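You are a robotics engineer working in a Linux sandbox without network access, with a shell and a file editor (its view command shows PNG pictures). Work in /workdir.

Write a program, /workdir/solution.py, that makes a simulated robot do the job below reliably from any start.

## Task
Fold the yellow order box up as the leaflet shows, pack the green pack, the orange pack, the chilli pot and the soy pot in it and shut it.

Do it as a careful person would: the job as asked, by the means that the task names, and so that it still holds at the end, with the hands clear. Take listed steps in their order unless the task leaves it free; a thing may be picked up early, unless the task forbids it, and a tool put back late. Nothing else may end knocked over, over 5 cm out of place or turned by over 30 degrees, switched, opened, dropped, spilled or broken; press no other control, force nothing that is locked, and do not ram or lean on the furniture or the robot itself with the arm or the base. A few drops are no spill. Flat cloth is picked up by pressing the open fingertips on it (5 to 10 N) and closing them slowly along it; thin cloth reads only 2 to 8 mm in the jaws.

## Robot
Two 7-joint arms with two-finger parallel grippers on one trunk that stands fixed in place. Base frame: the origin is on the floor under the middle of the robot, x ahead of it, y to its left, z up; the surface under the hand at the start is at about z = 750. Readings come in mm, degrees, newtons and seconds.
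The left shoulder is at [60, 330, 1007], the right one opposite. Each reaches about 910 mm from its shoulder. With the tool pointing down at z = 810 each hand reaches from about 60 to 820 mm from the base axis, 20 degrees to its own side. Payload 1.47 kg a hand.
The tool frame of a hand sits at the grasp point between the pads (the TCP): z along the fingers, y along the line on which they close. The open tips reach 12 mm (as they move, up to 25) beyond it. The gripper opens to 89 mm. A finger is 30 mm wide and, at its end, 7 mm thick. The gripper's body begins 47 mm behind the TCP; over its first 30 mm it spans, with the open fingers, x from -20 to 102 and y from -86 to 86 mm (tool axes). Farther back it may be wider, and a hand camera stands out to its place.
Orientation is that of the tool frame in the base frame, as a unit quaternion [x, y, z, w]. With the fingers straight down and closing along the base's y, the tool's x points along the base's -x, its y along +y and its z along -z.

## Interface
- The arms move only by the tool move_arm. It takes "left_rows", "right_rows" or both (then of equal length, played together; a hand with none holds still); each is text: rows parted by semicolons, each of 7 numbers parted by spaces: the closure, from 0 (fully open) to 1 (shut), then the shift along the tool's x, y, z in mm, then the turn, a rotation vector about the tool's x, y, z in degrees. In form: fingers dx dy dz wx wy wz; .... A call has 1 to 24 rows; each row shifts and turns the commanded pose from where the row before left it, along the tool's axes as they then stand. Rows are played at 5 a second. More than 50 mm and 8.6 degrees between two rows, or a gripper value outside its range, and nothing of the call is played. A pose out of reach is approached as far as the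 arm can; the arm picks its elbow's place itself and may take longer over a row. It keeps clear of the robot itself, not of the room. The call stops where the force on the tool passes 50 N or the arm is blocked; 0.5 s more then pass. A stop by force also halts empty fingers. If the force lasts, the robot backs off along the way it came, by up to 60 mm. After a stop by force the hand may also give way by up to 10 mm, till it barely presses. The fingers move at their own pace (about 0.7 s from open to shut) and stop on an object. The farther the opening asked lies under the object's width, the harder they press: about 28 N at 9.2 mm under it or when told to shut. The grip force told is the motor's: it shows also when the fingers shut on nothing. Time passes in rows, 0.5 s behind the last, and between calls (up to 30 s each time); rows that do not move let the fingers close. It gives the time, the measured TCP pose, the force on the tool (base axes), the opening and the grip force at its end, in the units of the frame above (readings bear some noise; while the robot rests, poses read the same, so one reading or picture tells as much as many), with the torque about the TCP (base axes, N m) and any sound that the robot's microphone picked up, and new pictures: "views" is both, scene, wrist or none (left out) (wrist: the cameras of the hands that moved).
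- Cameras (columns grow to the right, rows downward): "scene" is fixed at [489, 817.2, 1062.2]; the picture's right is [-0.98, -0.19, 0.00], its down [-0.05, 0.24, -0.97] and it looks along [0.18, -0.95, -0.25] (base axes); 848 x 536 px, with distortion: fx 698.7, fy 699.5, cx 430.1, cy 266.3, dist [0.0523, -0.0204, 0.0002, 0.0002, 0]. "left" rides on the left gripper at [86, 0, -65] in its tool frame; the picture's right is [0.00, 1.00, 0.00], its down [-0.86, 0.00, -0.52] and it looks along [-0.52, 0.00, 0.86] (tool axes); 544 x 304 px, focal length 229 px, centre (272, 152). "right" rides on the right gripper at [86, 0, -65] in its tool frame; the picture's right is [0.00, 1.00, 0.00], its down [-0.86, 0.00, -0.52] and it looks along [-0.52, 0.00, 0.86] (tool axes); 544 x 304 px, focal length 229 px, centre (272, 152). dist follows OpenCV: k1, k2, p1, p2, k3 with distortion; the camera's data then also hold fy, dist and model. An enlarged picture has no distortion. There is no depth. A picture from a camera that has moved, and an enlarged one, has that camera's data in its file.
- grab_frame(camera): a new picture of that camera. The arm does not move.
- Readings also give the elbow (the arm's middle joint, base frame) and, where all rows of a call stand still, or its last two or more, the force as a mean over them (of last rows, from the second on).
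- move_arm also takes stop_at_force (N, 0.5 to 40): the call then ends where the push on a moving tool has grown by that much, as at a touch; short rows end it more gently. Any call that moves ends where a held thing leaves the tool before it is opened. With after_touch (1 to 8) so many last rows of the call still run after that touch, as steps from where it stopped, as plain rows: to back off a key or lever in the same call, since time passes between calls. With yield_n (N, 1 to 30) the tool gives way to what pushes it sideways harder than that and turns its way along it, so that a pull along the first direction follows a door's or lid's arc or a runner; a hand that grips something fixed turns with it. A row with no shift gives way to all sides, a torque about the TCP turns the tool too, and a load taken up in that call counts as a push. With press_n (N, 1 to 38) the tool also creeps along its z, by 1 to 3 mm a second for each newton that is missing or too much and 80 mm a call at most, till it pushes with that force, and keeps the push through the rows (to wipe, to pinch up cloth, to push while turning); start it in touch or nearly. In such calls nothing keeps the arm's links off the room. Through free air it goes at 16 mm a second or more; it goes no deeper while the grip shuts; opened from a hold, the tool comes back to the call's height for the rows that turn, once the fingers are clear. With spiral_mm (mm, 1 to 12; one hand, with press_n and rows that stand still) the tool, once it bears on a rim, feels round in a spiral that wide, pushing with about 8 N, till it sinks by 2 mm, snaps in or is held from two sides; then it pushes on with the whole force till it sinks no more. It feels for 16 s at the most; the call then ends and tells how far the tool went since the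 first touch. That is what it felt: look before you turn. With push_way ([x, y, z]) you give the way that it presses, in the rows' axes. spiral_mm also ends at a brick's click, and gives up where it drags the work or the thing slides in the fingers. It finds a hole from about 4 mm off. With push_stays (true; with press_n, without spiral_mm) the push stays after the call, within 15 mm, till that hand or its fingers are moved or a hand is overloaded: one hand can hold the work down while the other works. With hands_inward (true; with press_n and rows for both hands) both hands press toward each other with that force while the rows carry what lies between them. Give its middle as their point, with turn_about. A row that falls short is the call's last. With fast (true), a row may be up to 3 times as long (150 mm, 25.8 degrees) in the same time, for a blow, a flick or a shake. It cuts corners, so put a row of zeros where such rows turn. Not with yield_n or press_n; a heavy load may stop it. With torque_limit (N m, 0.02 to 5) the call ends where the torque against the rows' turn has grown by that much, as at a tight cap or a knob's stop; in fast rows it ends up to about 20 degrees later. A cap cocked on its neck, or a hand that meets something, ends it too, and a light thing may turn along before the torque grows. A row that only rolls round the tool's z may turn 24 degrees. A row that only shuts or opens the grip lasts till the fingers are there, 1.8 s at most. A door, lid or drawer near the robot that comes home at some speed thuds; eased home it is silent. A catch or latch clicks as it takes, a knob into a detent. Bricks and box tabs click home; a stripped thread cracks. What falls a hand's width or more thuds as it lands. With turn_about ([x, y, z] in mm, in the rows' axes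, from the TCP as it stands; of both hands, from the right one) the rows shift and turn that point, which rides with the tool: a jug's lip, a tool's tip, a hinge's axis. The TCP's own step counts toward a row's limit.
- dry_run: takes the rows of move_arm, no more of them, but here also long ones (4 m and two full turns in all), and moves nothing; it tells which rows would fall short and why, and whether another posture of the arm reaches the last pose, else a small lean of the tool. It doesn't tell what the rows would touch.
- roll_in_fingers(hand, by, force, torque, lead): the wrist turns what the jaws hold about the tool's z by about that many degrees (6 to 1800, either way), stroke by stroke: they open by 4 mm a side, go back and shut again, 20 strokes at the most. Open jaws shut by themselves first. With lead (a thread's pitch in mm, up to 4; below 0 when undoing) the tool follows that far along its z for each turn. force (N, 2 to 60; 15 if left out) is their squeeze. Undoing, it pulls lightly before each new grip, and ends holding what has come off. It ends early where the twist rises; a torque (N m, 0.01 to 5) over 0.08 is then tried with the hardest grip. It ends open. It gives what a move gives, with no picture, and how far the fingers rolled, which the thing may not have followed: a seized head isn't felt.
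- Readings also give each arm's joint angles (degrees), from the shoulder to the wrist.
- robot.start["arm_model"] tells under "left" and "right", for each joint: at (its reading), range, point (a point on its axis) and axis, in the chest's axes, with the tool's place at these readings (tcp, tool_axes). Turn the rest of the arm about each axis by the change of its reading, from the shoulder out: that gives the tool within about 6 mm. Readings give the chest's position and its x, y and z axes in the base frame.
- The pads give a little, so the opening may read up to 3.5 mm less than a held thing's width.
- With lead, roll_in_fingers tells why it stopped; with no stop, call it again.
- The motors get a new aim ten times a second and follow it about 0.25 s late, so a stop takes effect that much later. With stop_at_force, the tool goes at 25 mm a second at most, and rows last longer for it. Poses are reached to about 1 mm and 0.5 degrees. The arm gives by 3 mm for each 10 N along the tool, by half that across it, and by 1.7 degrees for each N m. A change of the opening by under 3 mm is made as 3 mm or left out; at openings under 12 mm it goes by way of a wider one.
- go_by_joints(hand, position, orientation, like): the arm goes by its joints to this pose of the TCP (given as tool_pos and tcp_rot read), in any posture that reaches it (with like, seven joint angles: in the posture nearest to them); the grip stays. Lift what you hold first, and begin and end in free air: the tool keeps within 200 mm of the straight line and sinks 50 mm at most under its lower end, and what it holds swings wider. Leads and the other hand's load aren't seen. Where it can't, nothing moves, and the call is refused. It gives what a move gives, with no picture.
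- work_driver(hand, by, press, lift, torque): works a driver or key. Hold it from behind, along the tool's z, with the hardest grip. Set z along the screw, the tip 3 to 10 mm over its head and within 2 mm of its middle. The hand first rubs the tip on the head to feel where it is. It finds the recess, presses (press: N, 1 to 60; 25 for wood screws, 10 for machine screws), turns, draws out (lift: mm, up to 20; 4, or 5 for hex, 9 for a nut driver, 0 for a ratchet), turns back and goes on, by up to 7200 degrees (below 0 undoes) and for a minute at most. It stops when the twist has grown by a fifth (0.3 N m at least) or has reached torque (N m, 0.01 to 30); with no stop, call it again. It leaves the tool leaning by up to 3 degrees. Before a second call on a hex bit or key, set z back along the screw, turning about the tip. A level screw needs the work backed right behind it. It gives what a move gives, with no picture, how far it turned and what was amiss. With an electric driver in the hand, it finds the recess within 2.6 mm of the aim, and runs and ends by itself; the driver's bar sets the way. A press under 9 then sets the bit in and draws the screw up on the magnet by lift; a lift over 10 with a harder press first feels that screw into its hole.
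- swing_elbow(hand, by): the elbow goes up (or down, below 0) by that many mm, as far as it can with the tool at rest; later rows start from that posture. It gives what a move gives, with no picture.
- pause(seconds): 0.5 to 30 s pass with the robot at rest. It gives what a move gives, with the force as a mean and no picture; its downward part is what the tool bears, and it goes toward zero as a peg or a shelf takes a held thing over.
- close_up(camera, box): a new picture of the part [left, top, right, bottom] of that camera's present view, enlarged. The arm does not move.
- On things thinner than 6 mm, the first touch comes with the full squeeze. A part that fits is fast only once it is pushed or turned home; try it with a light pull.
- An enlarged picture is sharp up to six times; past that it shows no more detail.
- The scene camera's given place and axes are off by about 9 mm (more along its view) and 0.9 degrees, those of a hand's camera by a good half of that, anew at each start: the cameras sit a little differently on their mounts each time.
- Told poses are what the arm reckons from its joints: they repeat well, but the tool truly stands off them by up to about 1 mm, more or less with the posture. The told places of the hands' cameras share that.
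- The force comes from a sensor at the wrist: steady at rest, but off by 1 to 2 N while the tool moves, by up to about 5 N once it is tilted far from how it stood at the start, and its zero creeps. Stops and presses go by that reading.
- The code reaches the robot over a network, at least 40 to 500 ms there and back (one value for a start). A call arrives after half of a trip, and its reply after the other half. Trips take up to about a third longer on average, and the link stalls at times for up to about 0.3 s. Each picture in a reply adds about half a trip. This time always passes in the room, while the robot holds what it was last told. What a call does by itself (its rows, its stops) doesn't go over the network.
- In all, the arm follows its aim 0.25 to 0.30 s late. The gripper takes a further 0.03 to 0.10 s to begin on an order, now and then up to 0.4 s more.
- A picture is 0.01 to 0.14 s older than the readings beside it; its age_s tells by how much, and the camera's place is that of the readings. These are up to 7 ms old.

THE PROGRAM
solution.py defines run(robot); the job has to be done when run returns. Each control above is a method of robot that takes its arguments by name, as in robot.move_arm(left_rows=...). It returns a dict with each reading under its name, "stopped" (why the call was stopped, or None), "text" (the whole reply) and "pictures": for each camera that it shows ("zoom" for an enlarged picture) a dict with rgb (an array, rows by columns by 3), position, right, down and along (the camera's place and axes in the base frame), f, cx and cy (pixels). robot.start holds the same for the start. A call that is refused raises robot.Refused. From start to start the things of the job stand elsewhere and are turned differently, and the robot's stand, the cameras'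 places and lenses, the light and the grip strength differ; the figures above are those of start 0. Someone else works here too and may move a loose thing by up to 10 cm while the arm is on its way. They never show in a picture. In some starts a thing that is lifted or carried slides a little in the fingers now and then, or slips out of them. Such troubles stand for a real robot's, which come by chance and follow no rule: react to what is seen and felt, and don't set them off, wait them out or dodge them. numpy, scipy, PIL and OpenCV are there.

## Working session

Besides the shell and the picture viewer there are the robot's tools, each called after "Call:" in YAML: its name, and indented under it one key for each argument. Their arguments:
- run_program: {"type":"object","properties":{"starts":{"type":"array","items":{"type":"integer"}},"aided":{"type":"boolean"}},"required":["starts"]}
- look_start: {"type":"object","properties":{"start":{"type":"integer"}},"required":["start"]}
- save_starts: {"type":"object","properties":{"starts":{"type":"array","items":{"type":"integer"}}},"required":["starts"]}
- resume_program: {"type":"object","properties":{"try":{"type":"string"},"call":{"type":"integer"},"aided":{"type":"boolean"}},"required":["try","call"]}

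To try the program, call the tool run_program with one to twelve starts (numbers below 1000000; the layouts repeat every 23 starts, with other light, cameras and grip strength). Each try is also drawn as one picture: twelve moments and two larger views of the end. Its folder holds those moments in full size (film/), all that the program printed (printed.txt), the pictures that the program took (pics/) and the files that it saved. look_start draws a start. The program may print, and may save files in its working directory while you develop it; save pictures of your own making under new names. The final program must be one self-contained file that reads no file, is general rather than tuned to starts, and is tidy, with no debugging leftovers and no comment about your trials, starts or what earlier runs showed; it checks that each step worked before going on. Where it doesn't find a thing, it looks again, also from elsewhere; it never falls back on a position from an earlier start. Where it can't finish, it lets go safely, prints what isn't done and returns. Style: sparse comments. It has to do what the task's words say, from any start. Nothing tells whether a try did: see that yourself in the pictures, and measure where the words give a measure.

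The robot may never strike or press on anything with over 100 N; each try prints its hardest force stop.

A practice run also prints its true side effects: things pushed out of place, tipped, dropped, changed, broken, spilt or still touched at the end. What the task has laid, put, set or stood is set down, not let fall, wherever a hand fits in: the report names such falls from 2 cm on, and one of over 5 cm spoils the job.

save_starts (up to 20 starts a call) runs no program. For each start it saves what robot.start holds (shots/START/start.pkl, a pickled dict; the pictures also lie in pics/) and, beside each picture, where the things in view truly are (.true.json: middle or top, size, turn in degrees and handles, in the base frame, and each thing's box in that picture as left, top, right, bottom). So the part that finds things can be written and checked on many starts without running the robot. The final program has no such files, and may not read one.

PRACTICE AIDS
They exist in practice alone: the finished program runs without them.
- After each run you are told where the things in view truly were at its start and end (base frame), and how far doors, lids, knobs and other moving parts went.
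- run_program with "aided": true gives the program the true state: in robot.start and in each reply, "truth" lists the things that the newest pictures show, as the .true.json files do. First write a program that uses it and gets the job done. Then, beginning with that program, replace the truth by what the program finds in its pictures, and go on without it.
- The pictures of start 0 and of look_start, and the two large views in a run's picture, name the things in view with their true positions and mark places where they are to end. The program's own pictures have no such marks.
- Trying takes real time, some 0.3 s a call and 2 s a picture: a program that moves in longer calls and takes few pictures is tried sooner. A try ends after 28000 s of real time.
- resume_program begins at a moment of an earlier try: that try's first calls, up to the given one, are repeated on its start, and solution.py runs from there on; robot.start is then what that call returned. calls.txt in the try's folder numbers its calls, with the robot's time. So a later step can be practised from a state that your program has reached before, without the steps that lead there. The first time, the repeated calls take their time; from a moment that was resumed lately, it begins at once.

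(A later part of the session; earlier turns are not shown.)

```bash
cd /workdir && sed -n 1,400p dev/ops.py
```

```text
# ---------------------------------------------------------------- the job

EAR_IN = 73
# Stances for park: camera's heading, distance from the middle, place along the box.
SURVEYS = [(75, 200, 20), (50, 190, 90), (85, 240, -30)]
SEARCHES = [(-135, 220, -40), (-60, 200, 80), (-110, 230, 110), (-160, 130, -70), (75, 200, 20)]


class Hands:
    """Moves that all steps share."""

    def __init__(self, robot):
        self.robot, self.arms = robot, Arms(robot)
        self.mounts = {s: np.zeros(6) for s in NAME}
        self.box, self.edge, self.angles, self.views = None, None, {}, []
        self.items, self.fallen, self.squeeze = {}, set(), 0

    def P(self, *a, **k):
        return self.box.pose(*a, **k)

    def about(self, pose, point, by):
        """The pose turned about a point of the box, by a rotation vector in the box's axes."""
        R, point = turn(self.box.R @ by), self.box.world(point)
        return Pose(pose.gap, point + R @ (pose.tip - point), R @ pose.R)

    def shifted(self, s, by, gap=None):
        return self.arms.aim[s].moved(self.box.R @ np.multiply(by, [s, 1, 1]), gap)

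    def go(self, s, keys, step=40, **options):
        stop = self.arms.move({s: keys}, step, **options)
        if stop:
            raise Failed('the %s hand was stopped: %s' % (NAME[s], stop))

    def route(self, s, goal, height):
        here = self.arms.aim[s]
        z = max(self.box.origin[2] + height, here.tip[2], goal.tip[2])
        up = here.moved([0, 0, z - here.tip[2]])
        keys = [up] + self.arms.swing(s, up, goal.moved([0, 0, z - goal.tip[2]]))
        return [in_reach(s, key) for key in keys] + [goal] * 2

    def travel(self, s, goal, height=150):
        self.go(s, self.route(s, goal, height))
        self.arms.sync(s)

    def park(self, cam=75, u=200, y=20, hands=NAME):
        """Lifts the hands to either side of the box, by default to where their cameras see all of it."""
        x0, y0, z0 = self.box.origin
        stand = Place(np.clip(x0, 450, 540), np.clip(y0, -80, 80), z0, -90)
        for s in sorted(hands, key=lambda s: s * stand.local(self.arms.aim[s].tip)[0]):
            goal = stand.pose(s, u, y, 240, FULL, cam)
            # A wrist that has folded over the other way is turned back well clear of the box.
            if self.arms.read(s, 'joint angles')[5] < 0:
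                self.go(s, self.arms.aim[s].moved(stand.world([s * 280, -60, 280]) - self.arms.aim[s].tip, FULL))
                self.arms.jump(s, stand.pose(s, 280, 90, 280, FULL, 75))
            if not self.is_at(s, goal):
                self.travel(s, goal, 240)
                if abs(cam) < 90:
                    self.arms.straighten(s)

    def is_at(self, s, pose):
        here = self.arms.aim[s]
        return (np.linalg.norm(here.tip - pose.tip) < 25 and np.linalg.norm(turn_of(here.R.T @ pose.R)) < 5
                and abs(here.gap - pose.gap) < 1)

    def feel(self, s, by):
        """Creeps along `by`; returns where the fingertips touched, or None."""
        start, rest = self.arms.aim[s], self.arms.read(s, 'force')
        if not self.arms.move({s: start.moved(by)}, 2, carrying=True, stop_at_force=5):
            return None
        way = np.divide(by, np.linalg.norm(by))
        self.mark('felt %s %s' % (self.arms.aim[s].tip.round(1), (self.arms.read(s, 'force') - rest).round(1)))
        touch = self.arms.aim[s].tip
        self.go(s, self.arms.aim[s].moved(-8 * way), 8)
        return touch

    def bear_down(self, s, force):
        """Lowers the hand, which is about to touch the card, until it presses with that force."""
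        rest = self.arms.read(s, 'force')[2]
        self.go(s, self.arms.aim[s].moved([0, 0, self.box.origin[2] + CARD - 3 - self.arms.aim[s].tip[2]]), 4)
        for _ in range(4):
            lack = force - (self.arms.read(s, 'force')[2] - rest)
            if lack < 2:
                return
            self.go(s, self.arms.aim[s].moved([0, 0, -min(0.45 * lack, 4)]), 2)
        self.mark('weak press %.1f' % lack)

    def hold(self, s, u, y, gap=60, cam=0, out=0, force=16, height=150):
        self.travel(s, self.P(s, u, y, 14, gap, cam, out, at=(13.5 * np.sign(out * cam), 0)), height)
        self.bear_down(s, force)

    def let_go(self, s, by=20):
        self.go(s, self.arms.aim[s].moved([0, 0, by]), 8)

    def retreat(self):
        """Sets down what the hands hold, lets go and lifts them."""
        for s in NAME:
            self.arms.aim[s] = self.arms.measured(s, self.arms.aim[s].gap)
        for s in NAME:
            if self.arms.aim[s].tip[2] > self.box.origin[2] + 225:
                continue
            opening = float(self.arms.read(s, 'opening'))
            if opening > 1.2 and self.arms.read(s, 'finger_force') > 2:
                self.arms.move({s: self.arms.aim[s].moved([0, 0, -90])}, 4, carrying=True, stop_at_force=4)
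                self.arms.move({s: [self.arms.aim[s].moved(gap=min(opening + 14, FULL))] * 3})
            here = self.arms.aim[s]
            self.arms.move({s: [in_reach(s, here.moved([0, 0, up] - 40 * here.R[:, 2])) for up in (0, 50)]}, 12)

    def attempt(self, step, *args):
        """Runs a step and tells whether it got to its end; if not, the hands draw back."""
        try:
            step(*args)
            return True
        except (Failed, self.robot.Refused) as trouble:
            print('Interrupted:', trouble)
            self.mark('INTERRUPTED %s' % trouble)
            self.retreat()
            return False

    def touching(self, s, point, face, off=0, near=0, **stance):
        """Pose with the shut fingertips against a panel, given a point in it and its normal. With `near`, the
        jaws stand that far open and the finger nearer the robot touches."""
        pose = self.P(s, *point, near, **stance)
        n = self.box.R @ np.multiply(face, [s, 1, 1])
        if near:
            pose = pose.moved(pose.R[:, 1] * np.sign(pose.R[:, 1] @ self.box.R[:, 1]) * (near / 2 + 3.25))
        return pose.moved(n * (np.abs(n @ pose.R) @ [14.5, 3.25 if near else 6.5, 0] + CARD / 2 + off))


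class Eyes(Hands):
    """Keeps track of the box and the things to pack."""

    def look(self, hands=NAME):
        poses = {s: self.arms.measured(s) for s in NAME}
        return [View(s, self.robot.grab_frame(camera=NAME[s])['pictures'][NAME[s]], poses, self.mounts[s]) for s in hands]

    def calibrate(self):
        """Views of the flat blank from three sides tell how the cameras truly sit on the hands."""
        views = []
        for stance in ((-160, 130, -70), SEARCHES[0], SURVEYS[0]):
            self.park(*stance)
            views += self.look()
        shape = Shape(views, find_blank(views, self.box.origin[2]), {}).search().refine(list(self.mounts.values()))
        self.views = [View(view.s, view.picture, view.hands, view.mount) for view in views]
        shape = Shape(self.views, shape.model()[0], {}).refine(list(self.mounts.values()))
        self.box = shape.model()[0]
        self.mark('CALIBRATED q %.2f %s' % (shape.quality, np.round(list(self.mounts.values()), 1).tolist()))
        return shape.quality > 0.7

    def survey(self, expected=(), free=(), hands=NAME):
        """Measures the box's place and the creases named as free, starting from the angles expected."""
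        self.angles.update(expected)
        fits = []
        for stance in SURVEYS:
            self.park(*stance, hands=hands)
            views = self.look(hands)
            guess = self.box if self.angles else find_blank(views, self.box.origin[2])
            fits.append(Shape(views, guess, self.angles, free).search().refine())
            if fits[-1].quality > 0.65:
                break
        shape = max(fits, key=lambda fit: fit.quality)
        self.mark('SURVEY', shape)
        if shape.quality < 0.4:
            raise Failed('the box was not recognised')
        self.views, (self.box, self.angles) = shape.views, shape.model()

    def spot(self, name, views, around=None, half=560, boxed=False):
        """Notes the item's place if the views show it. A pot that fell may be tipped, and in the box it may lie on a pack."""
        around = [560, 0, self.box.origin[2]] if around is None else around
        score, place = max((find_item(view, name, around, half, not boxed) for view in views), key=lambda match: match[0])
        needed = 0.6 if is_pack(name) and not boxed else 0.5
        if name in self.fallen and not is_pack(name):
            near = [around, np.add(around, [0, 0, ITEM_TOP])] if boxed else [self.items[name].origin]
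            fit, lie = find_fallen_pot(views, name, near, min(half, 300), self.edge.origin[0] + 5)
            if not (boxed and score > 0.68 and np.linalg.norm((lie.origin - place.origin)[:2]) < 12):
                score, place, needed = fit, lie, 0.62 if boxed else 0.53
        self.mark('spot', (name, score, place))
        if score >= needed:
            self.items[name] = place
        return score >= needed

    def search(self, names):
        for stance in SEARCHES:
            if names:
                self.park(*stance)
                views = self.look()
                names = [name for name in names if not self.spot(name, views)]
        if names:
            raise Failed('not found: the ' + ', the '.join(names))
        self.park()

    def side(self, name):
        return LEFT if self.items[name].origin[1] > 0 else RIGHT


class Setup(Eyes):
    """Brings the blank to the table's edge, where a finger can get under its front wall."""

    def feel_table(self):
        self.travel(RIGHT, self.P(RIGHT, 0, 0, 22, 0, self.box.yaw + 70))
        touch = self.feel(RIGHT, [0, 0, -45])
        if touch is None:
            raise Failed('the table was not felt')
        self.box = Place(*self.box.origin[:2], touch[2] - CARD, self.box.yaw)

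    def feel_edge_at(self, x, y):
        self.travel(LEFT, Pose(0, [x, y, self.box.origin[2] + 12], FORWARD), 60)
        if self.feel(LEFT, [0, 0, -21]) is not None:
            raise Failed('no gap was found in front of the table')
        touch = self.feel(LEFT, [self.box.origin[0] - x, 0, 0])
        if touch is None:
            raise Failed("the table's edge was not felt")
        return touch[0] + 15.5

    def feel_edge(self):
        """Returns a frame on the table's front edge, with y pointing into the table."""
        rim = self.box.world(RIM)
        def free(x):
            return [y for y in range(175, int(self.arms.aim[RIGHT].tip[1]) + 110, -25) if rim[np.abs(rim[:, 1] - y) < 30, 0].min(initial=np.inf) > x]
        y1 = (free(STAND_FRONT + 75) + [175])[0]
        x1 = self.feel_edge_at(STAND_FRONT + 30, y1)
        y2 = max(min(free(x1 + 5) + [y1]), -75)
        slant = 0
        if y1 - y2 >= 100:
            slant = np.degrees(np.arctan2(x1 - self.feel_edge_at(max(x1 - 40, STAND_FRONT + 30), y2), y1 - y2))
        return Place(x1, y1, self.box.origin[2], -90 - slant)

    def choose_place(self, edge):
        middle = np.mean([item.origin[1] for item in self.items.values()])
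        u = edge.local([edge.origin[0], np.clip(middle, -20, 60), 0])[0]
        return Place(*edge.world([u, 85, 0]), edge.yaw)

    def drag_ways(self, goal):
        """The blank goes most of the way before it turns, which keeps its lid off the things round it."""
        ends = [self.box, Place(*goal.world([0, 15, 0]), self.box.yaw), goal]
        if np.linalg.norm(self.box.origin - goal.origin) < 60:
            del ends[1]
        return [[a.toward(b, t) for t in np.linspace(0, 1, 13)] for a, b in zip(ends, ends[1:])]

    def clear_way(self, goal):
        swept = np.vstack([place.world(RIM) for way in self.drag_ways(goal) for place in way[2:]])[:, :2]
        moved = False
        for name in ITEMS:
            s, here, skew = self.side(name), self.items[name].origin, self.items[name].yaw - goal.yaw
            radius, side = (49, 25 * abs(cosd(skew)) + 42 * abs(sind(skew))) if is_pack(name) else (20, 20)
            def clear(p):
                u, y, _ = goal.local(p)
                ahead = y - radius - max(0, WORK_X - goal.origin[0])
                return (s * u - side > (310 if ahead < 95 else 275)
                        and np.linalg.norm(swept - p[:2], axis=1).min() > radius + 6)
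            out = next(d for d in range(0, 400, 10) if clear(here + goal.R[:, 0] * s * d))
            if out:
                self.move_aside(name, here + goal.R[:, 0] * s * (out + 15))
                moved = True
        return moved

    def drag(self, way):
        """Two fingertips press the blank along. It only turns with them when they press on a small panel."""
        spin = wrap(way[-1].yaw - way[0].yaw)
        if abs(spin) < 1.5:
            s, u, cam = RIGHT, 0, way[0].yaw + 70
        else:
            s, u, cam = RIGHT if spin < 0 else LEFT, 127, 90 if abs(spin) > 60 else -90
        self.hold(s, u, 0, 76, cam, force=9)
        z = self.box.local(self.arms.aim[s].tip)[2]
        self.go(s, [place.pose(s, u, 0, z, 76, cam) for place in way[1:]], 12)
        self.mark('dragged')
        self.let_go(s)

    def align(self, goal):
        for _ in range(8):
            u, y, _ = goal.local(self.box.origin)
            if abs(u) < 15 and abs(y) < 4 and abs(wrap(self.box.yaw - goal.yaw)) < 2:
                return
            self.drag(self.drag_ways(goal)[0])
            self.survey()
        raise Failed("the blank did not come to the table's edge")


class Tray(Setup):
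    """Steps 2 to 5 of the leaflet."""

    def scoop_front(self):
        """Puts the left hand's lower finger under the front wall's edge."""
        def finger(y, z, gap=60):
            return self.P(LEFT, 60, y, z, gap, -90, back=-40, at=(0, -gap / 2))
        self.go(LEFT, self.arms.aim[LEFT].moved(gap=60))
        self.arms.jump(LEFT, finger(-135, 130))
        self.travel(LEFT, finger(-135, 18), 0)
        self.go(LEFT, finger(-100, -24), 12)
        return finger

    def start_back_crease(self):
        """Bends the back wall's crease a little, so that a finger fits under the lid."""
        self.hold(RIGHT, 40, 88)
        finger = self.scoop_front()
        def carry(a, off=0):
            return finger(HALF_Y - (174 + off) * cosd(a) + 22 * sind(40), (174 + off) * sind(a) - 22 * cosd(40))
        self.go(LEFT, [carry(a) for a in arc(0, 62, 3)], 12)
        self.mark('lifted')
        self.go(LEFT, [carry(48, 5), carry(36, 15), carry(28, 50)], 15)
        self.go(LEFT, self.shifted(LEFT, [60, 0, 40]))
        self.let_go(RIGHT, 60)
        self.travel(RIGHT, self.P(RIGHT, 30, 32, 50, 60), 60)
        self.go(RIGHT, [self.P(RIGHT, 30, 32, 26, 60), self.P(RIGHT, 30, 25, CARD - 1, 60)], 6)
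        self.let_go(RIGHT)

    def raise_front(self):
        self.hold(RIGHT, 60, 25)
        finger = self.scoop_front()
        keys = [finger(-HALF_Y - 57 * cosd(a) + 20 * sind(40), 57 * sind(a) - 20 * cosd(40)) for a in arc(0, 48)]
        keys += [finger(-HALF_Y - 41 * cosd(a) - 2 * sind(a), 1 + 41 * sind(a) - 2 * cosd(a), 40) for a in arc(60, 141)]
        self.go(LEFT, keys + keys[-1:], 8)
        self.mark('front pushed')
        self.go(LEFT, [finger(-58, 48, 40), finger(-95, 75, 40)], 10)

    def raise_back(self):
        self.hold(RIGHT, 190, 0, cam=90, out=22, height=100)
        def finger(a, u=66, r=205):
            return self.P(LEFT, u, HALF_Y + r * cosd(a) + 17 * sind(a), r * sind(a) - 17 * cosd(a), 0, 0, out=63,
                          back=np.interp(a, [30, 70], [-20, 0]))
        def presser(a, r, u, out, back):
            return self.touching(LEFT, [u, HALF_Y + r * cosd(a), 1 + r * sind(a)], [0, sind(a), -cosd(a)], out=out, back=back)
        self.travel(LEFT, finger(17, 180), 130)
        self.go(LEFT, finger(17), 25)
        self.mark('under lid')
        keys = [finger(a) for a in arc(17, 100, 5)]
        keys += [presser(105 + 25 * t, 190 - 142 * t, 66 - 26 * t, 65 - 50 * t, 25 * t) for t in np.linspace(0, 1, 9)]
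        self.go(LEFT, keys, 20)
        self.mark('130')
        for a, sink in [(140, 0), (160, 9)] + [(164, sink) for sink in range(13, 27)]:
            self.go(LEFT, presser(a, 48, 40, 15, 25).moved([0, 0, -sink]), 4)
            _, y, z = self.box.local(self.arms.measured(LEFT, 0).tip)
            bent = np.degrees(np.arctan2(z - 4, y - HALF_Y))
            self.mark('press %d %.1f %.1f bent %.1f' % (sink, y, z, bent))
            if bent > 162 or np.linalg.norm(self.arms.read(LEFT, 'force')) > 39:
                break
        keys = [presser(a, 48, 40, 15, 25) for a in arc(a, 130)]
        self.go(LEFT, keys + [presser(a, 50, 40, 15 + (130 - a) * 0.7, 25) for a in arc(120, 72)], 10)
        self.go(LEFT, self.shifted(LEFT, [90, 40, 60]))
        self.let_go(RIGHT, 60)

    def bracing(self, s, u=55, y=-15, z=12):
        return self.P(s, u, y, z, 60, 90, 15, at=(13.5, 0))

    def brace(self, s):
        """Presses the floor down, with the hand's side keeping the lid from tipping forward."""
        self.travel(s, self.bracing(s, 190, -45, 85), 85)
        self.go(s, [self.bracing(s, 55, -45, 85), self.bracing(s, 55, -28, 50), self.bracing(s)], 25)
        self.bear_down(s, 12)

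    def unbrace(self, s):
        self.go(s, self.bracing(s), 5)
        self.go(s, [self.bracing(s, 55, -26, 50), self.bracing(s, 55, -45, 90), self.bracing(s, 190, -45, 90)], 25)

    def slide_back(self, by):
        self.brace(RIGHT)
        self.go(RIGHT, self.shifted(RIGHT, [0, by, 0]), 8)
        self.box = Place(*self.box.world([0, by, 0]), self.box.yaw)
        self.unbrace(RIGHT)

    def fold_ear(self, s, e, wall, to, first):
        """e is -1 for the front ear and 1 for the back ear."""
        up, inward = np.array([0, e * cosd(wall), sind(wall)]), np.array([0, -e * sind(wall), cosd(wall)])
        def finger(a, off=0):
            along, face = [cosd(a), 0, 0] + sind(a) * inward, [sind(a), 0, 0] - cosd(a) * inward
            back = np.interp(a, [10, 90], [15, -22] if e > 0 else [-22, 0])
            h = np.interp(a, [30, 100], [19 if e > 0 else 24, 24])
            cam = np.interp(a, [60, 130], [120, 70]) if e > 0 else 65
            pose = self.touching(s, [96, e * HALF_Y, 1] + h * up + 38 * along, face, off, cam=cam, out=40, back=back)
            lowest = pose.tip[2] - np.abs(pose.R[2]) @ [15.5, 6.5, 0]
            return pose.moved([0, 0, max(0, self.box.origin[2] + 2 + 3 * (a > 0) - lowest)])
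        start = finger(first, 14)
        near = start.moved(self.box.R @ [s * 20, e * 22, 12])
        self.travel(s, near.moved(self.box.R @ [s * 55, 0, 35]), 75)
        self.go(s, [near, start] + [finger(a) for a in arc(first, to, 12)], 14, stop_at_force=18)
        self.mark('ear pushed')
        self.go(s, self.shifted(s, [75, -e * 15, 45]), 25)

    def fold_ears(self, s, to):
        """Folds those ears on side s that are not yet in."""
        ears = [(e, wall, self.angles.get((name, s), 0)) for e, wall, name in ((1, 85, 'back ear'), (-1, 55, 'front ear'))]
        if min(angle for *_, angle in ears) >= EAR_IN:
            return
        self.brace(-s)
        for e, wall, angle in ears:
            if angle < EAR_IN:
                self.fold_ear(s, e, wall, to, angle - 15 if angle > 40 else min(angle - 5, -25 * (e > 0)))
        self.unbrace(-s)

    def square_back(self, s):
        def finger(u, y):
            return self.touching(s, [u, y, 90], [0, 1, 0], out=45, back=20)
        self.travel(s, finger(185, 92), 90)
        self.go(s, [finger(70, 92), finger(70, 75)], 30)
        self.go(s, [finger(70, HALF_Y - 8), finger(70, 85)], 8)
        self.go(s, finger(200, 85))

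    def grip_front(self, s, wall=57):
```

```bash
cd /workdir && sed -n 400,760p dev/ops.py
```

```text
    def grip_front(self, s, wall=57):
        def hand(h, gap, wall=wall):
            pose = self.P(s, 45, -HALF_Y, 1 + h, gap, 90, out=38)
            return self.about(pose, [0, -HALF_Y, 1], [90 - wall, 0, 0])
        # Leaning outward first takes the wrist round its stretched posture.
        self.travel(s, hand(100, 36, 90).moved(self.box.R @ [0, -35, 0]), 110)
        self.go(s, hand(85, 36))
        self.go(s, [hand(24, 36), hand(24, 0), hand(24, 0)], 15)

    def pusher(self, s, u, z, gap, out, y=10, back=-42):
        """Pose that puts the lowest corner of the finger nearer the box's middle at (u, y, z)."""
        return self.P(s, u, y, z, gap, 0, out, back, at=(-14, -gap / 2 - 3))

    def roll_wall(self, s, lifted, upright=None):
        def lifter(a):
            t = (a - 30) / 60
            return self.pusher(s, HALF_X + 92 * cosd(a) + 12 * sind(a), 92 * sind(a) - 12 * cosd(a), 56 * t, 45 - 45 * t, -30, 0)
        self.travel(s, self.pusher(s, 240, 110, 0, 45, -30, 0), 110)
        # Far from the shoulder, the elbow has to stand out a little for the wrist to lean toward the robot.
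        if self.arms.read(s, 'joint angles')[1] > 8:
            self.arms.jump(s, self.arms.aim[s], 24)
        self.travel(s, self.pusher(s, 240, 26, 0, 45, -30, 0), 0)
        lower = [self.arms.aim[-s]]
        self.go(-s, lifted, 12)
        self.go(s, self.pusher(s, 192, 26, 0, 45, -30, 0), 15)
        self.mark('under')
        self.arms.move({s: [self.arms.aim[s].toward(lifter(30), t) for t in np.linspace(0.125, 1, 8)], -s: lower}, 10)
        self.go(s, [lifter(a) for a in arc(30, 90)] + [self.pusher(s, HALF_X + 10, 94, 56, 0, -20, -24)], 14)
        self.mark('up')
        if upright:
            self.go(-s, upright, 8)
        keys = [self.pusher(s, 96 - 40 * sind(a) + 7 * cosd(a), 57 + 40 * cosd(a) + 3 * sind(a), 56, 0, -20, -24) for a in arc(10, 90, 10)]
        self.go(s, keys, 6)
        self.go(s, [self.pusher(s, u, z, gap, 0, -20, -24) for u, z, gap in ((54, 42, 52), (60, 26, 40), (76, 20, 21))], 5)
        self.mark('150')
        def cage(z, gap=7, u=97.5, y=25, back=-42):
            return self.P(s, u, y, z, gap, back=back)
        self.go(s, [cage(27, 22, 89, -7, -24), cage(30, 22, 89), cage(24, 22, 89)], 6)
        self.arms.clicks = 0
        self.go(s, [cage(23, 12, 94), cage(23), cage(23), cage(16)], 4)
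        for z in range(13, 2, -2):
            self.go(s, cage(z), 2)
            if self.arms.read(s, 'force')[2] > 16 or self.arms.clicks > 1:
                break
        self.mark('pressed %d' % z)
        for k in range(5):
            if self.arms.clicks > 1:
                break
            self.go(s, [cage(z - k // 2, gap) for gap in (13, 13, 0, 0, 0, 0, 13, 13)], 14)
        self.go(s, [cage(z, 24), cage(28, 24, 96), cage(28, 24, 96, -7, -24)], 6)
        self.mark('latched %d after %d' % (self.arms.clicks, k))
        if not self.arms.clicks:
            print('No click was heard from the %s wall; a look will tell whether it stays up.' % NAME[s])
        return cage(28, 0, 96, -7, -24)

    def let_wall_go(self, s):
        free = self.arms.aim[s].moved(gap=26)
        self.go(s, [free, free, free.moved([0, 0, 60]), free.moved(self.box.R @ [s * 90, -40, 90])], 20)

    def roll_walls(self):
        self.grip_front(LEFT)
        self.square_back(RIGHT)
        self.mark('gripped')
        grip = self.arms.aim[LEFT]
        pinch = self.roll_wall(RIGHT, self.about(grip, [-217, 0, 0], [0, -9, 0]).moved([0, 0, 22]),
                               [self.about(grip, [0, -HALF_Y, 1], [-33, 0, 0])])
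        self.go(RIGHT, [pinch] * 3)
        free = self.arms.aim[LEFT].moved(gap=30)
        self.go(LEFT, [free, free, free.moved(-free.R[:, 2] * 70)], 20)
        self.roll_wall(LEFT, self.arms.aim[RIGHT].moved([0, 0, 66]))
        for s in (LEFT, RIGHT):
            self.let_wall_go(s)


class Packing(Tray):
    def holds(self, s):
        return 1.5 < self.arms.read(s, 'opening') - self.squeeze < 8

    def item_hand(self, name, place, z, gap=None, lean=16):
        """Pose for holding the item at this place, z above the table."""
        x, y, _ = place.origin
        return Place(x, y, self.box.origin[2], place.yaw).pose(
            1, 0, 0, z + (15 if is_pack(name) else 9), gap or self.squeeze, back=lean)

    def grip(self, s, name, place, z, room, lean):
        """Comes down round the item and closes on it no further than needed; tells whether it is held."""
        width = ITEMS[name][0]
        def hand(up, gap=None):
            return self.item_hand(name, place, z + up, gap, lean)
        self.go(s, [hand(55, width + room), hand(28, width + room)], 15)
        if not self.arms.move({s: hand(0, width + room)}, 4, stop_at_force=6):
            self.go(s, hand(0, width + 8), 10)
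            for self.squeeze in [47] if is_pack(name) else [35, 31, 27][:1 + 2 * (name in self.fallen)]:
                self.go(s, [hand(0)] * 2, 10)
                self.mark('gripped %s %s' % (self.arms.read(s, 'opening'), self.arms.read(s, 'finger_force')))
                if self.holds(s):
                    return True
        self.go(s, [self.arms.aim[s].moved(gap=width + room)] * 2 + [hand(55, width + room)], 15)
        return False

    def take(self, s, name, lean):
        """Grips an item on the table after a look from close above; returns its place, turned like the hand."""
        width = ITEMS[name][0]
        def stance():
            item = self.items[name]
            keyed = is_pack(name) or item.tilt == ON_SIDE
            # Near the standing box the camera has to point away from it.
            inward = -50 if lean and np.linalg.norm(item.origin - self.box.origin) < 230 else 70 * (lean and not keyed)
            yaw = bearing(s, self.item_hand(name, item, 0, width, lean)) - 90 + s * inward
            return Place(*item.origin, yaw + keyed * wrap(2 * (item.yaw - yaw)) / 2)
        for _ in range(6):
            before = stance()
            for z in (65, 150):
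                self.travel(s, in_reach(s, self.item_hand(name, before, z, width + 28, lean)), 70 + 170 * (name in self.fallen))
                if self.spot(name, self.look([s]), before.origin, 150):
                    break
            else:
                self.search([name])
            at = stance()
            if np.linalg.norm(at.origin - before.origin) < 20 and abs(wrap(at.yaw - before.yaw)) < 15:
                if z > 65:
                    self.travel(s, self.item_hand(name, at, 55, width + 28, lean), 70)
                if self.grip(s, name, at, 0, 28, lean):
                    return at
        raise Failed('the %s could not be gripped' % name)

    def carry(self, s, name, way, step=20):
        """Takes the held item along a way of (place, height, gap, lean) and notes where it got to, or was lost."""
        stop = self.arms.move({s: [self.item_hand(name, *key) for key in way]}, step, carrying=True)
        self.items[name] = Place(*self.arms.aim[s].tip[:2], self.box.origin[2], way[-1][0].yaw)
        self.mark('carried %s' % self.holds(s))
        if not self.holds(s):
            print('The %s slipped out of the fingers.' % name)
            self.fallen.add(name)
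        elif stop:
            raise Failed('the %s was stopped on its way' % name)
        else:
            self.arms.sync(s)

    def set_down(self, s, name, level, room):
        """Lowers what is still held until it stands, lets go and lifts the hand."""
        here = self.arms.aim[s]
        if self.holds(s):
            foot = self.item_hand(name, self.box, level).tip[2]
            self.arms.move({s: here.moved([0, 0, foot - here.tip[2]])}, 4, carrying=True, stop_at_force=5)
        free = self.arms.aim[s].moved(gap=ITEMS[name][0] + room)
        self.go(s, [free] * 3 + [free.moved([0, 0, self.box.origin[2] + 95 - free.tip[2]])], 12)

    def move_aside(self, name, goal):
        s = self.side(name)
        for _ in range(3):
            at = self.take(s, name, 0)
            self.carry(s, name, [(at, 6, None, 0), (Place(*goal, at.yaw), 6, None, 0)], 10)
            held = self.holds(s)
            self.set_down(s, name, 0, 20)
            if held:
                return
        raise Failed('the %s could not be moved aside' % name)

    def over(self, s, x, y, skew=0):
        """An item's place in or beside the box; toward the box the hand turns its camera away from the lid."""
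        return Place(*self.box.world([x, y, 0]), self.box.yaw + skew + s * np.interp(s * x, [60, 270], [180, 135]))

    def leave_in_box(self, s, name):
        self.set_down(s, name, CARD, 4)
        x = self.box.local(self.arms.aim[s].tip)[0]
        if abs(x) < 100:
            self.go(s, [self.item_hand(name, self.over(s, u, -15), 95, self.arms.aim[s].gap) for u in (x, s * 270)])

    def way_to(self, at, there, z):
        return [(at, z)] + [(Place(*there.origin, yaw), z) for yaw in arc(at.yaw, there.yaw, 45)]

    def turn_up(self, s, name, at):
        """Tips a fallen pot a quarter turn back. If it lies on its side, which its width in the jaws confirms,
        with its lid away from the camera, it is only turned about."""
        pot = self.items[name]
        if pot.tilt == ON_SIDE and self.arms.read(s, 'opening') > 36.5 and abs(wrap(at.yaw - pot.yaw)) > 90:
            self.carry(s, name, self.way_to(at, self.over(s, s * 270, -15), 10))
        else:
            there = Place(*self.box.world([s * 280, -15, 0]), self.box.yaw - s * 80)
            self.carry(s, name, self.way_to(at, there, 10) + [(there, 22, None, -52)])
        self.set_down(s, name, 0, 20)

    def carry_in(self, name, x, y):
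        """Takes the item from the table and sets it down at (x, y) in the box."""
        s = self.side(name)
        at = self.take(s, name, 16)
        if self.items[name].tilt:
            return self.turn_up(s, name, at)
        way = [(self.over(s, u, v), z) for u, v, z in ((s * 170, -15, 72), (x, -15, 72), (x, y, 68), (x, y, 36))]
        self.carry(s, name, self.way_to(at, self.over(s, s * 270, -15), 38) + way)
        self.leave_in_box(s, name)

    def draw_from_wall(self, s, name, x, y):
        """Where no finger fits in beside the item, the fingertips draw it inward by its top."""
        def hand(z):
            return self.P(1, x, y, z, 0, 180, back=-16, at=(12.5, 0))
        self.go(s, [hand(100), hand(80)], 15)
        self.arms.move({s: hand(20)}, 2, carrying=True, stop_at_force=3)
        drawn = self.arms.aim[s].moved(self.box.R[:, 0] * (np.sign(x) * 42 - x))
        self.go(s, [drawn, drawn.moved([0, 0, 10])], 4)
        self.leave_in_box(s, name)

    def shift_in_box(self, name, x, y):
        """Takes up an item that lies elsewhere in the box and sets it down at (x, y), or on the table if it is tipped."""
        s, width, item, (u, v, skew) = self.side(name), ITEMS[name][0], self.items[name], self.seat(name)
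        level = item.origin[2] - self.box.origin[2]
        # Beside a pot, only the thin ends of the fingers fit in between the packs.
        z = level + 9 * (level < 10 and not is_pack(name))
        at = self.over(s, np.clip(u, -50, 50), np.clip(v, -33, 30), np.clip(skew, -35, 35))
        self.travel(s, self.item_hand(name, self.over(s, s * 270, -15), 95, width + 8), 240)
        self.go(s, [self.item_hand(name, place, 95, width + 8) for place in (self.over(s, u, -15), at)])
        if abs(u) > 54:
            return self.draw_from_wall(s, name, u, np.clip(v, -33, 30))
        if not self.grip(s, name, at, z, 8, 16):
            return self.leave_in_box(s, name)
        if item.tilt:
            way = [(self.over(s, u, -15), z - level + up) for u, up in ((u, 72), (s * 170, 72), (s * 270, 38))]
            self.carry(s, name, [(at, z - level + 72)] + way)
            return self.set_down(s, name, 0, 20) if self.holds(s) else self.leave_in_box(s, name)
        lift = z - level + (36 if level > 10 or np.hypot(u - x, v - y) > 25 else 8)
        self.carry(s, name, [(at, lift), (self.over(s, x, y), lift)], 10)
        self.leave_in_box(s, name)

    def seat(self, name):
        """Where the item lies in the box's frame, and how far it is turned from a lie that suits the jaws."""
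        item = self.items[name]
        period = 180 if is_pack(name) else 90 if item.tilt == ON_SIDE else 1
        return *self.box.local(item.origin)[:2], (item.yaw - self.box.yaw + period / 2) % period - period / 2

    def seen_in_box(self, name):
        if self.spot(name, self.views, self.box.world([0, 0, CARD]), 90, boxed=True):
            x, y, _ = self.seat(name)
            return abs(x) < HALF_X - 12 and abs(y) < HALF_Y - 12
        if name in self.fallen or is_pack(name):
            return False
        self.fallen.add(name)
        return self.seen_in_box(name)

    def stands(self, name):
        return not self.items[name].tilt and self.items[name].origin[2] < self.box.origin[2] + 10

    def pack(self, name, x, y):
        boxed, s = False, self.side(name)
        for _ in range(10):
            self.attempt(self.shift_in_box if boxed else self.carry_in, name, x, y)
            self.survey()
            u, v, _ = self.seat(name)
            boxed = abs(u) < 190 and self.seen_in_box(name)
            if boxed:
                u, v, skew = self.seat(name)
                if self.stands(name) and (u * np.sign(x) > 32 if x else abs(u) < 17) and abs(v - y) < 12 and abs(skew) < 14:
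                    return
            elif abs(u) < 190:
                self.items[name] = Place(*self.box.world([220 * s, v, 0]), self.items[name].yaw)
        raise Failed('the %s did not come to lie in its place' % name)

    def over_middle(self, z, gap, y=4, at=(0, 0)):
        return self.P(RIGHT, 0, y, z, gap, 180, back=-16, at=at)

    def work_in_box(self, keys, step):
        self.travel(RIGHT, self.over_middle(100, keys[0].gap, -21), 100)
        self.go(RIGHT, [self.over_middle(75, keys[0].gap), keys[0]], 12)
        self.go(RIGHT, keys[1:], step)
        gap = keys[-1].gap
        self.go(RIGHT, [self.over_middle(75, gap), self.over_middle(105, gap, -21)], 15)
        self.go(RIGHT, self.P(RIGHT, 270, -15, 110, gap, -130, back=-16))

    def spread(self):
        """Opens the jaws between the packs to make room for the pots."""
        self.work_in_box([self.over_middle(20, gap) for gap in (0, 15, 15, 22, 22, 28, 28, 34, 34, 40, 40, 45, 45, 45, 38)], 15)

    def gather(self):
        """Presses a fingertip on each pack and draws both against the pots, which leaves room for the lid's wings."""
        steps = [(36, 84), (29, 84)] + [(29, gap) for gap in np.linspace(84, 50, 11)] + [(29, 50), (36, 50)]
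        self.work_in_box([self.over_middle(z, gap, at=(12.5, 0)) for z, gap in steps], 3)


class Closing(Packing):
    """Steps 6 and 7 of the leaflet."""

    def pinch_lid(self):
        """Takes the lid by its top and breaks its crease in; the light box would slide away from a stiff one."""
        def hand(z, gap):
            return self.P(RIGHT, 20, HALF_Y, z, gap, -90)
        self.travel(RIGHT, hand(245, 50), 245)
        self.go(RIGHT, [hand(160, 50), hand(160, 0), hand(160, 0)], 20)
        bends = [*arc(0, 48, 4), *arc(48, -4, 4), 0]
        self.go(RIGHT, [self.about(hand(160, 0), [0, HALF_Y, WALL + 1], [a, 0, 0]) for a in bends], 10)

    def fold_wing(self, s):
        """The near finger takes the wing round its crease, then the jaws shut on wing and lid."""
        def finger(a, off=0):
            return self.touching(s, [90 + 35 * cosd(a), HALF_Y - 35 * sind(a), 122], [sind(a), cosd(a), 0], off, near=46,
                                 cam=90, out=57, back=np.interp(a, [30, 90], [20, 0]))
        def jaws(gap):
            return self.P(s, 60, HALF_Y - max(gap / 2 - 6.5, 0), 122, gap, 90, 57)
        self.travel(s, finger(0, 14).moved(self.box.R @ [s * 60, 0, 25]), 130)
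        self.go(s, [finger(0, 14)] + [finger(a) for a in arc(0, 135, 12)], 12)
        self.go(s, [jaws(gap) for gap in (28, 13, 0, 0, 13, 13, 0, 0, 0)], 13)
        self.mark('wing pinched %s %s' % (self.arms.read(s, 'opening'), self.arms.read(s, 'finger_force')))
        if not 3.5 < self.arms.read(s, 'opening') < 14:
            raise Failed('the %s wing is not between the jaws' % NAME[s])
        self.angles['wing', s] = 100

    def let_wing_go(self, s):
        def hand(u, gap):
            return self.P(s, u, HALF_Y + 7 - gap / 2, 122, gap, 90, 57)
        self.go(s, [hand(60, 14), hand(60, 72), hand(60, 72)], 12)
        self.go(s, [hand(125, 72), hand(190, 72).moved([0, 0, 30])], 25)

    def fold_tuck(self):
        def finger(a, off=0):
            return self.touching(RIGHT, [25, HALF_Y - 38 * sind(a), 173 + 38 * cosd(a)], [0, cosd(a), sind(a)], off, out=20)
        self.travel(RIGHT, finger(0, 10), 240)
        self.go(RIGHT, [finger(a) for a in arc(0, 146, 12)], 10)
        self.go(RIGHT, [finger(a) for a in arc(130, 70, 15)] + [finger(70, 25)], 15)
        self.angles['tuck'] = 72
        self.go(RIGHT, self.shifted(RIGHT, [170, 0, 0]))

    def fold_flaps(self):
        """One hand holds the lid while the other folds."""
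        if self.angles.get('tuck', 0) < 30:
            self.pinch_lid()
        self.fold_wing(LEFT)
        free = self.arms.aim[RIGHT].moved(gap=40)
        self.go(RIGHT, [free, free, free.moved([0, 0, 85])], 25)
        self.fold_tuck()
        self.fold_wing(RIGHT)
        for s in (RIGHT, LEFT):
            self.let_wing_go(s)

    def lower_lid(self):
        """The far finger pushes the lid down while the near one keeps the tuck flap upright."""
        def hand(a, r=72, gap=None, tilt=14):
            gap = gap or ((116 - r) * sind(a) + cosd(a) - 1) / cosd(tilt)
            y, z = HALF_Y - r * sind(a) + cosd(a), WALL + 1 + r * cosd(a) + sind(a)
            return self.P(RIGHT, 10, y, z, gap, -90, back=-tilt, at=(0, gap / 2))
        self.travel(RIGHT, hand(-6, 100, 86, 0), 215)
        keys = [hand(a, 100 - a * 28 / 48, 86, 0) for a in arc(0, 48, 6)]
        self.go(RIGHT, keys + [hand(57, 72, 86, 0), hand(58, 72, 62, 0), hand(59, 72, 50, 7)] + [hand(60)] * 3, 8)
        self.mark('tuck in')
        self.go(RIGHT, [hand(a) for a in arc(60, 72, 2)], 4)
        self.mark('lid 72')
        self.arms.move({RIGHT: [hand(73, 72, 62), hand(89, 78, 60, 0)]}, 4, stop_at_force=12)
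        self.mark('lid 89')
        self.go(RIGHT, self.shifted(RIGHT, [0, 0, 45]), 10)

    def press_lid(self, force):
        self.travel(RIGHT, self.P(RIGHT, 0, -42, 125, 0, -90), 125)
        self.arms.move({RIGHT: self.P(RIGHT, 0, -42, 52, 0, -90)}, 4, stop_at_force=force)
        self.mark('lid pressed')
        self.go(RIGHT, self.shifted(RIGHT, [0, 0, 50]), 10)
```

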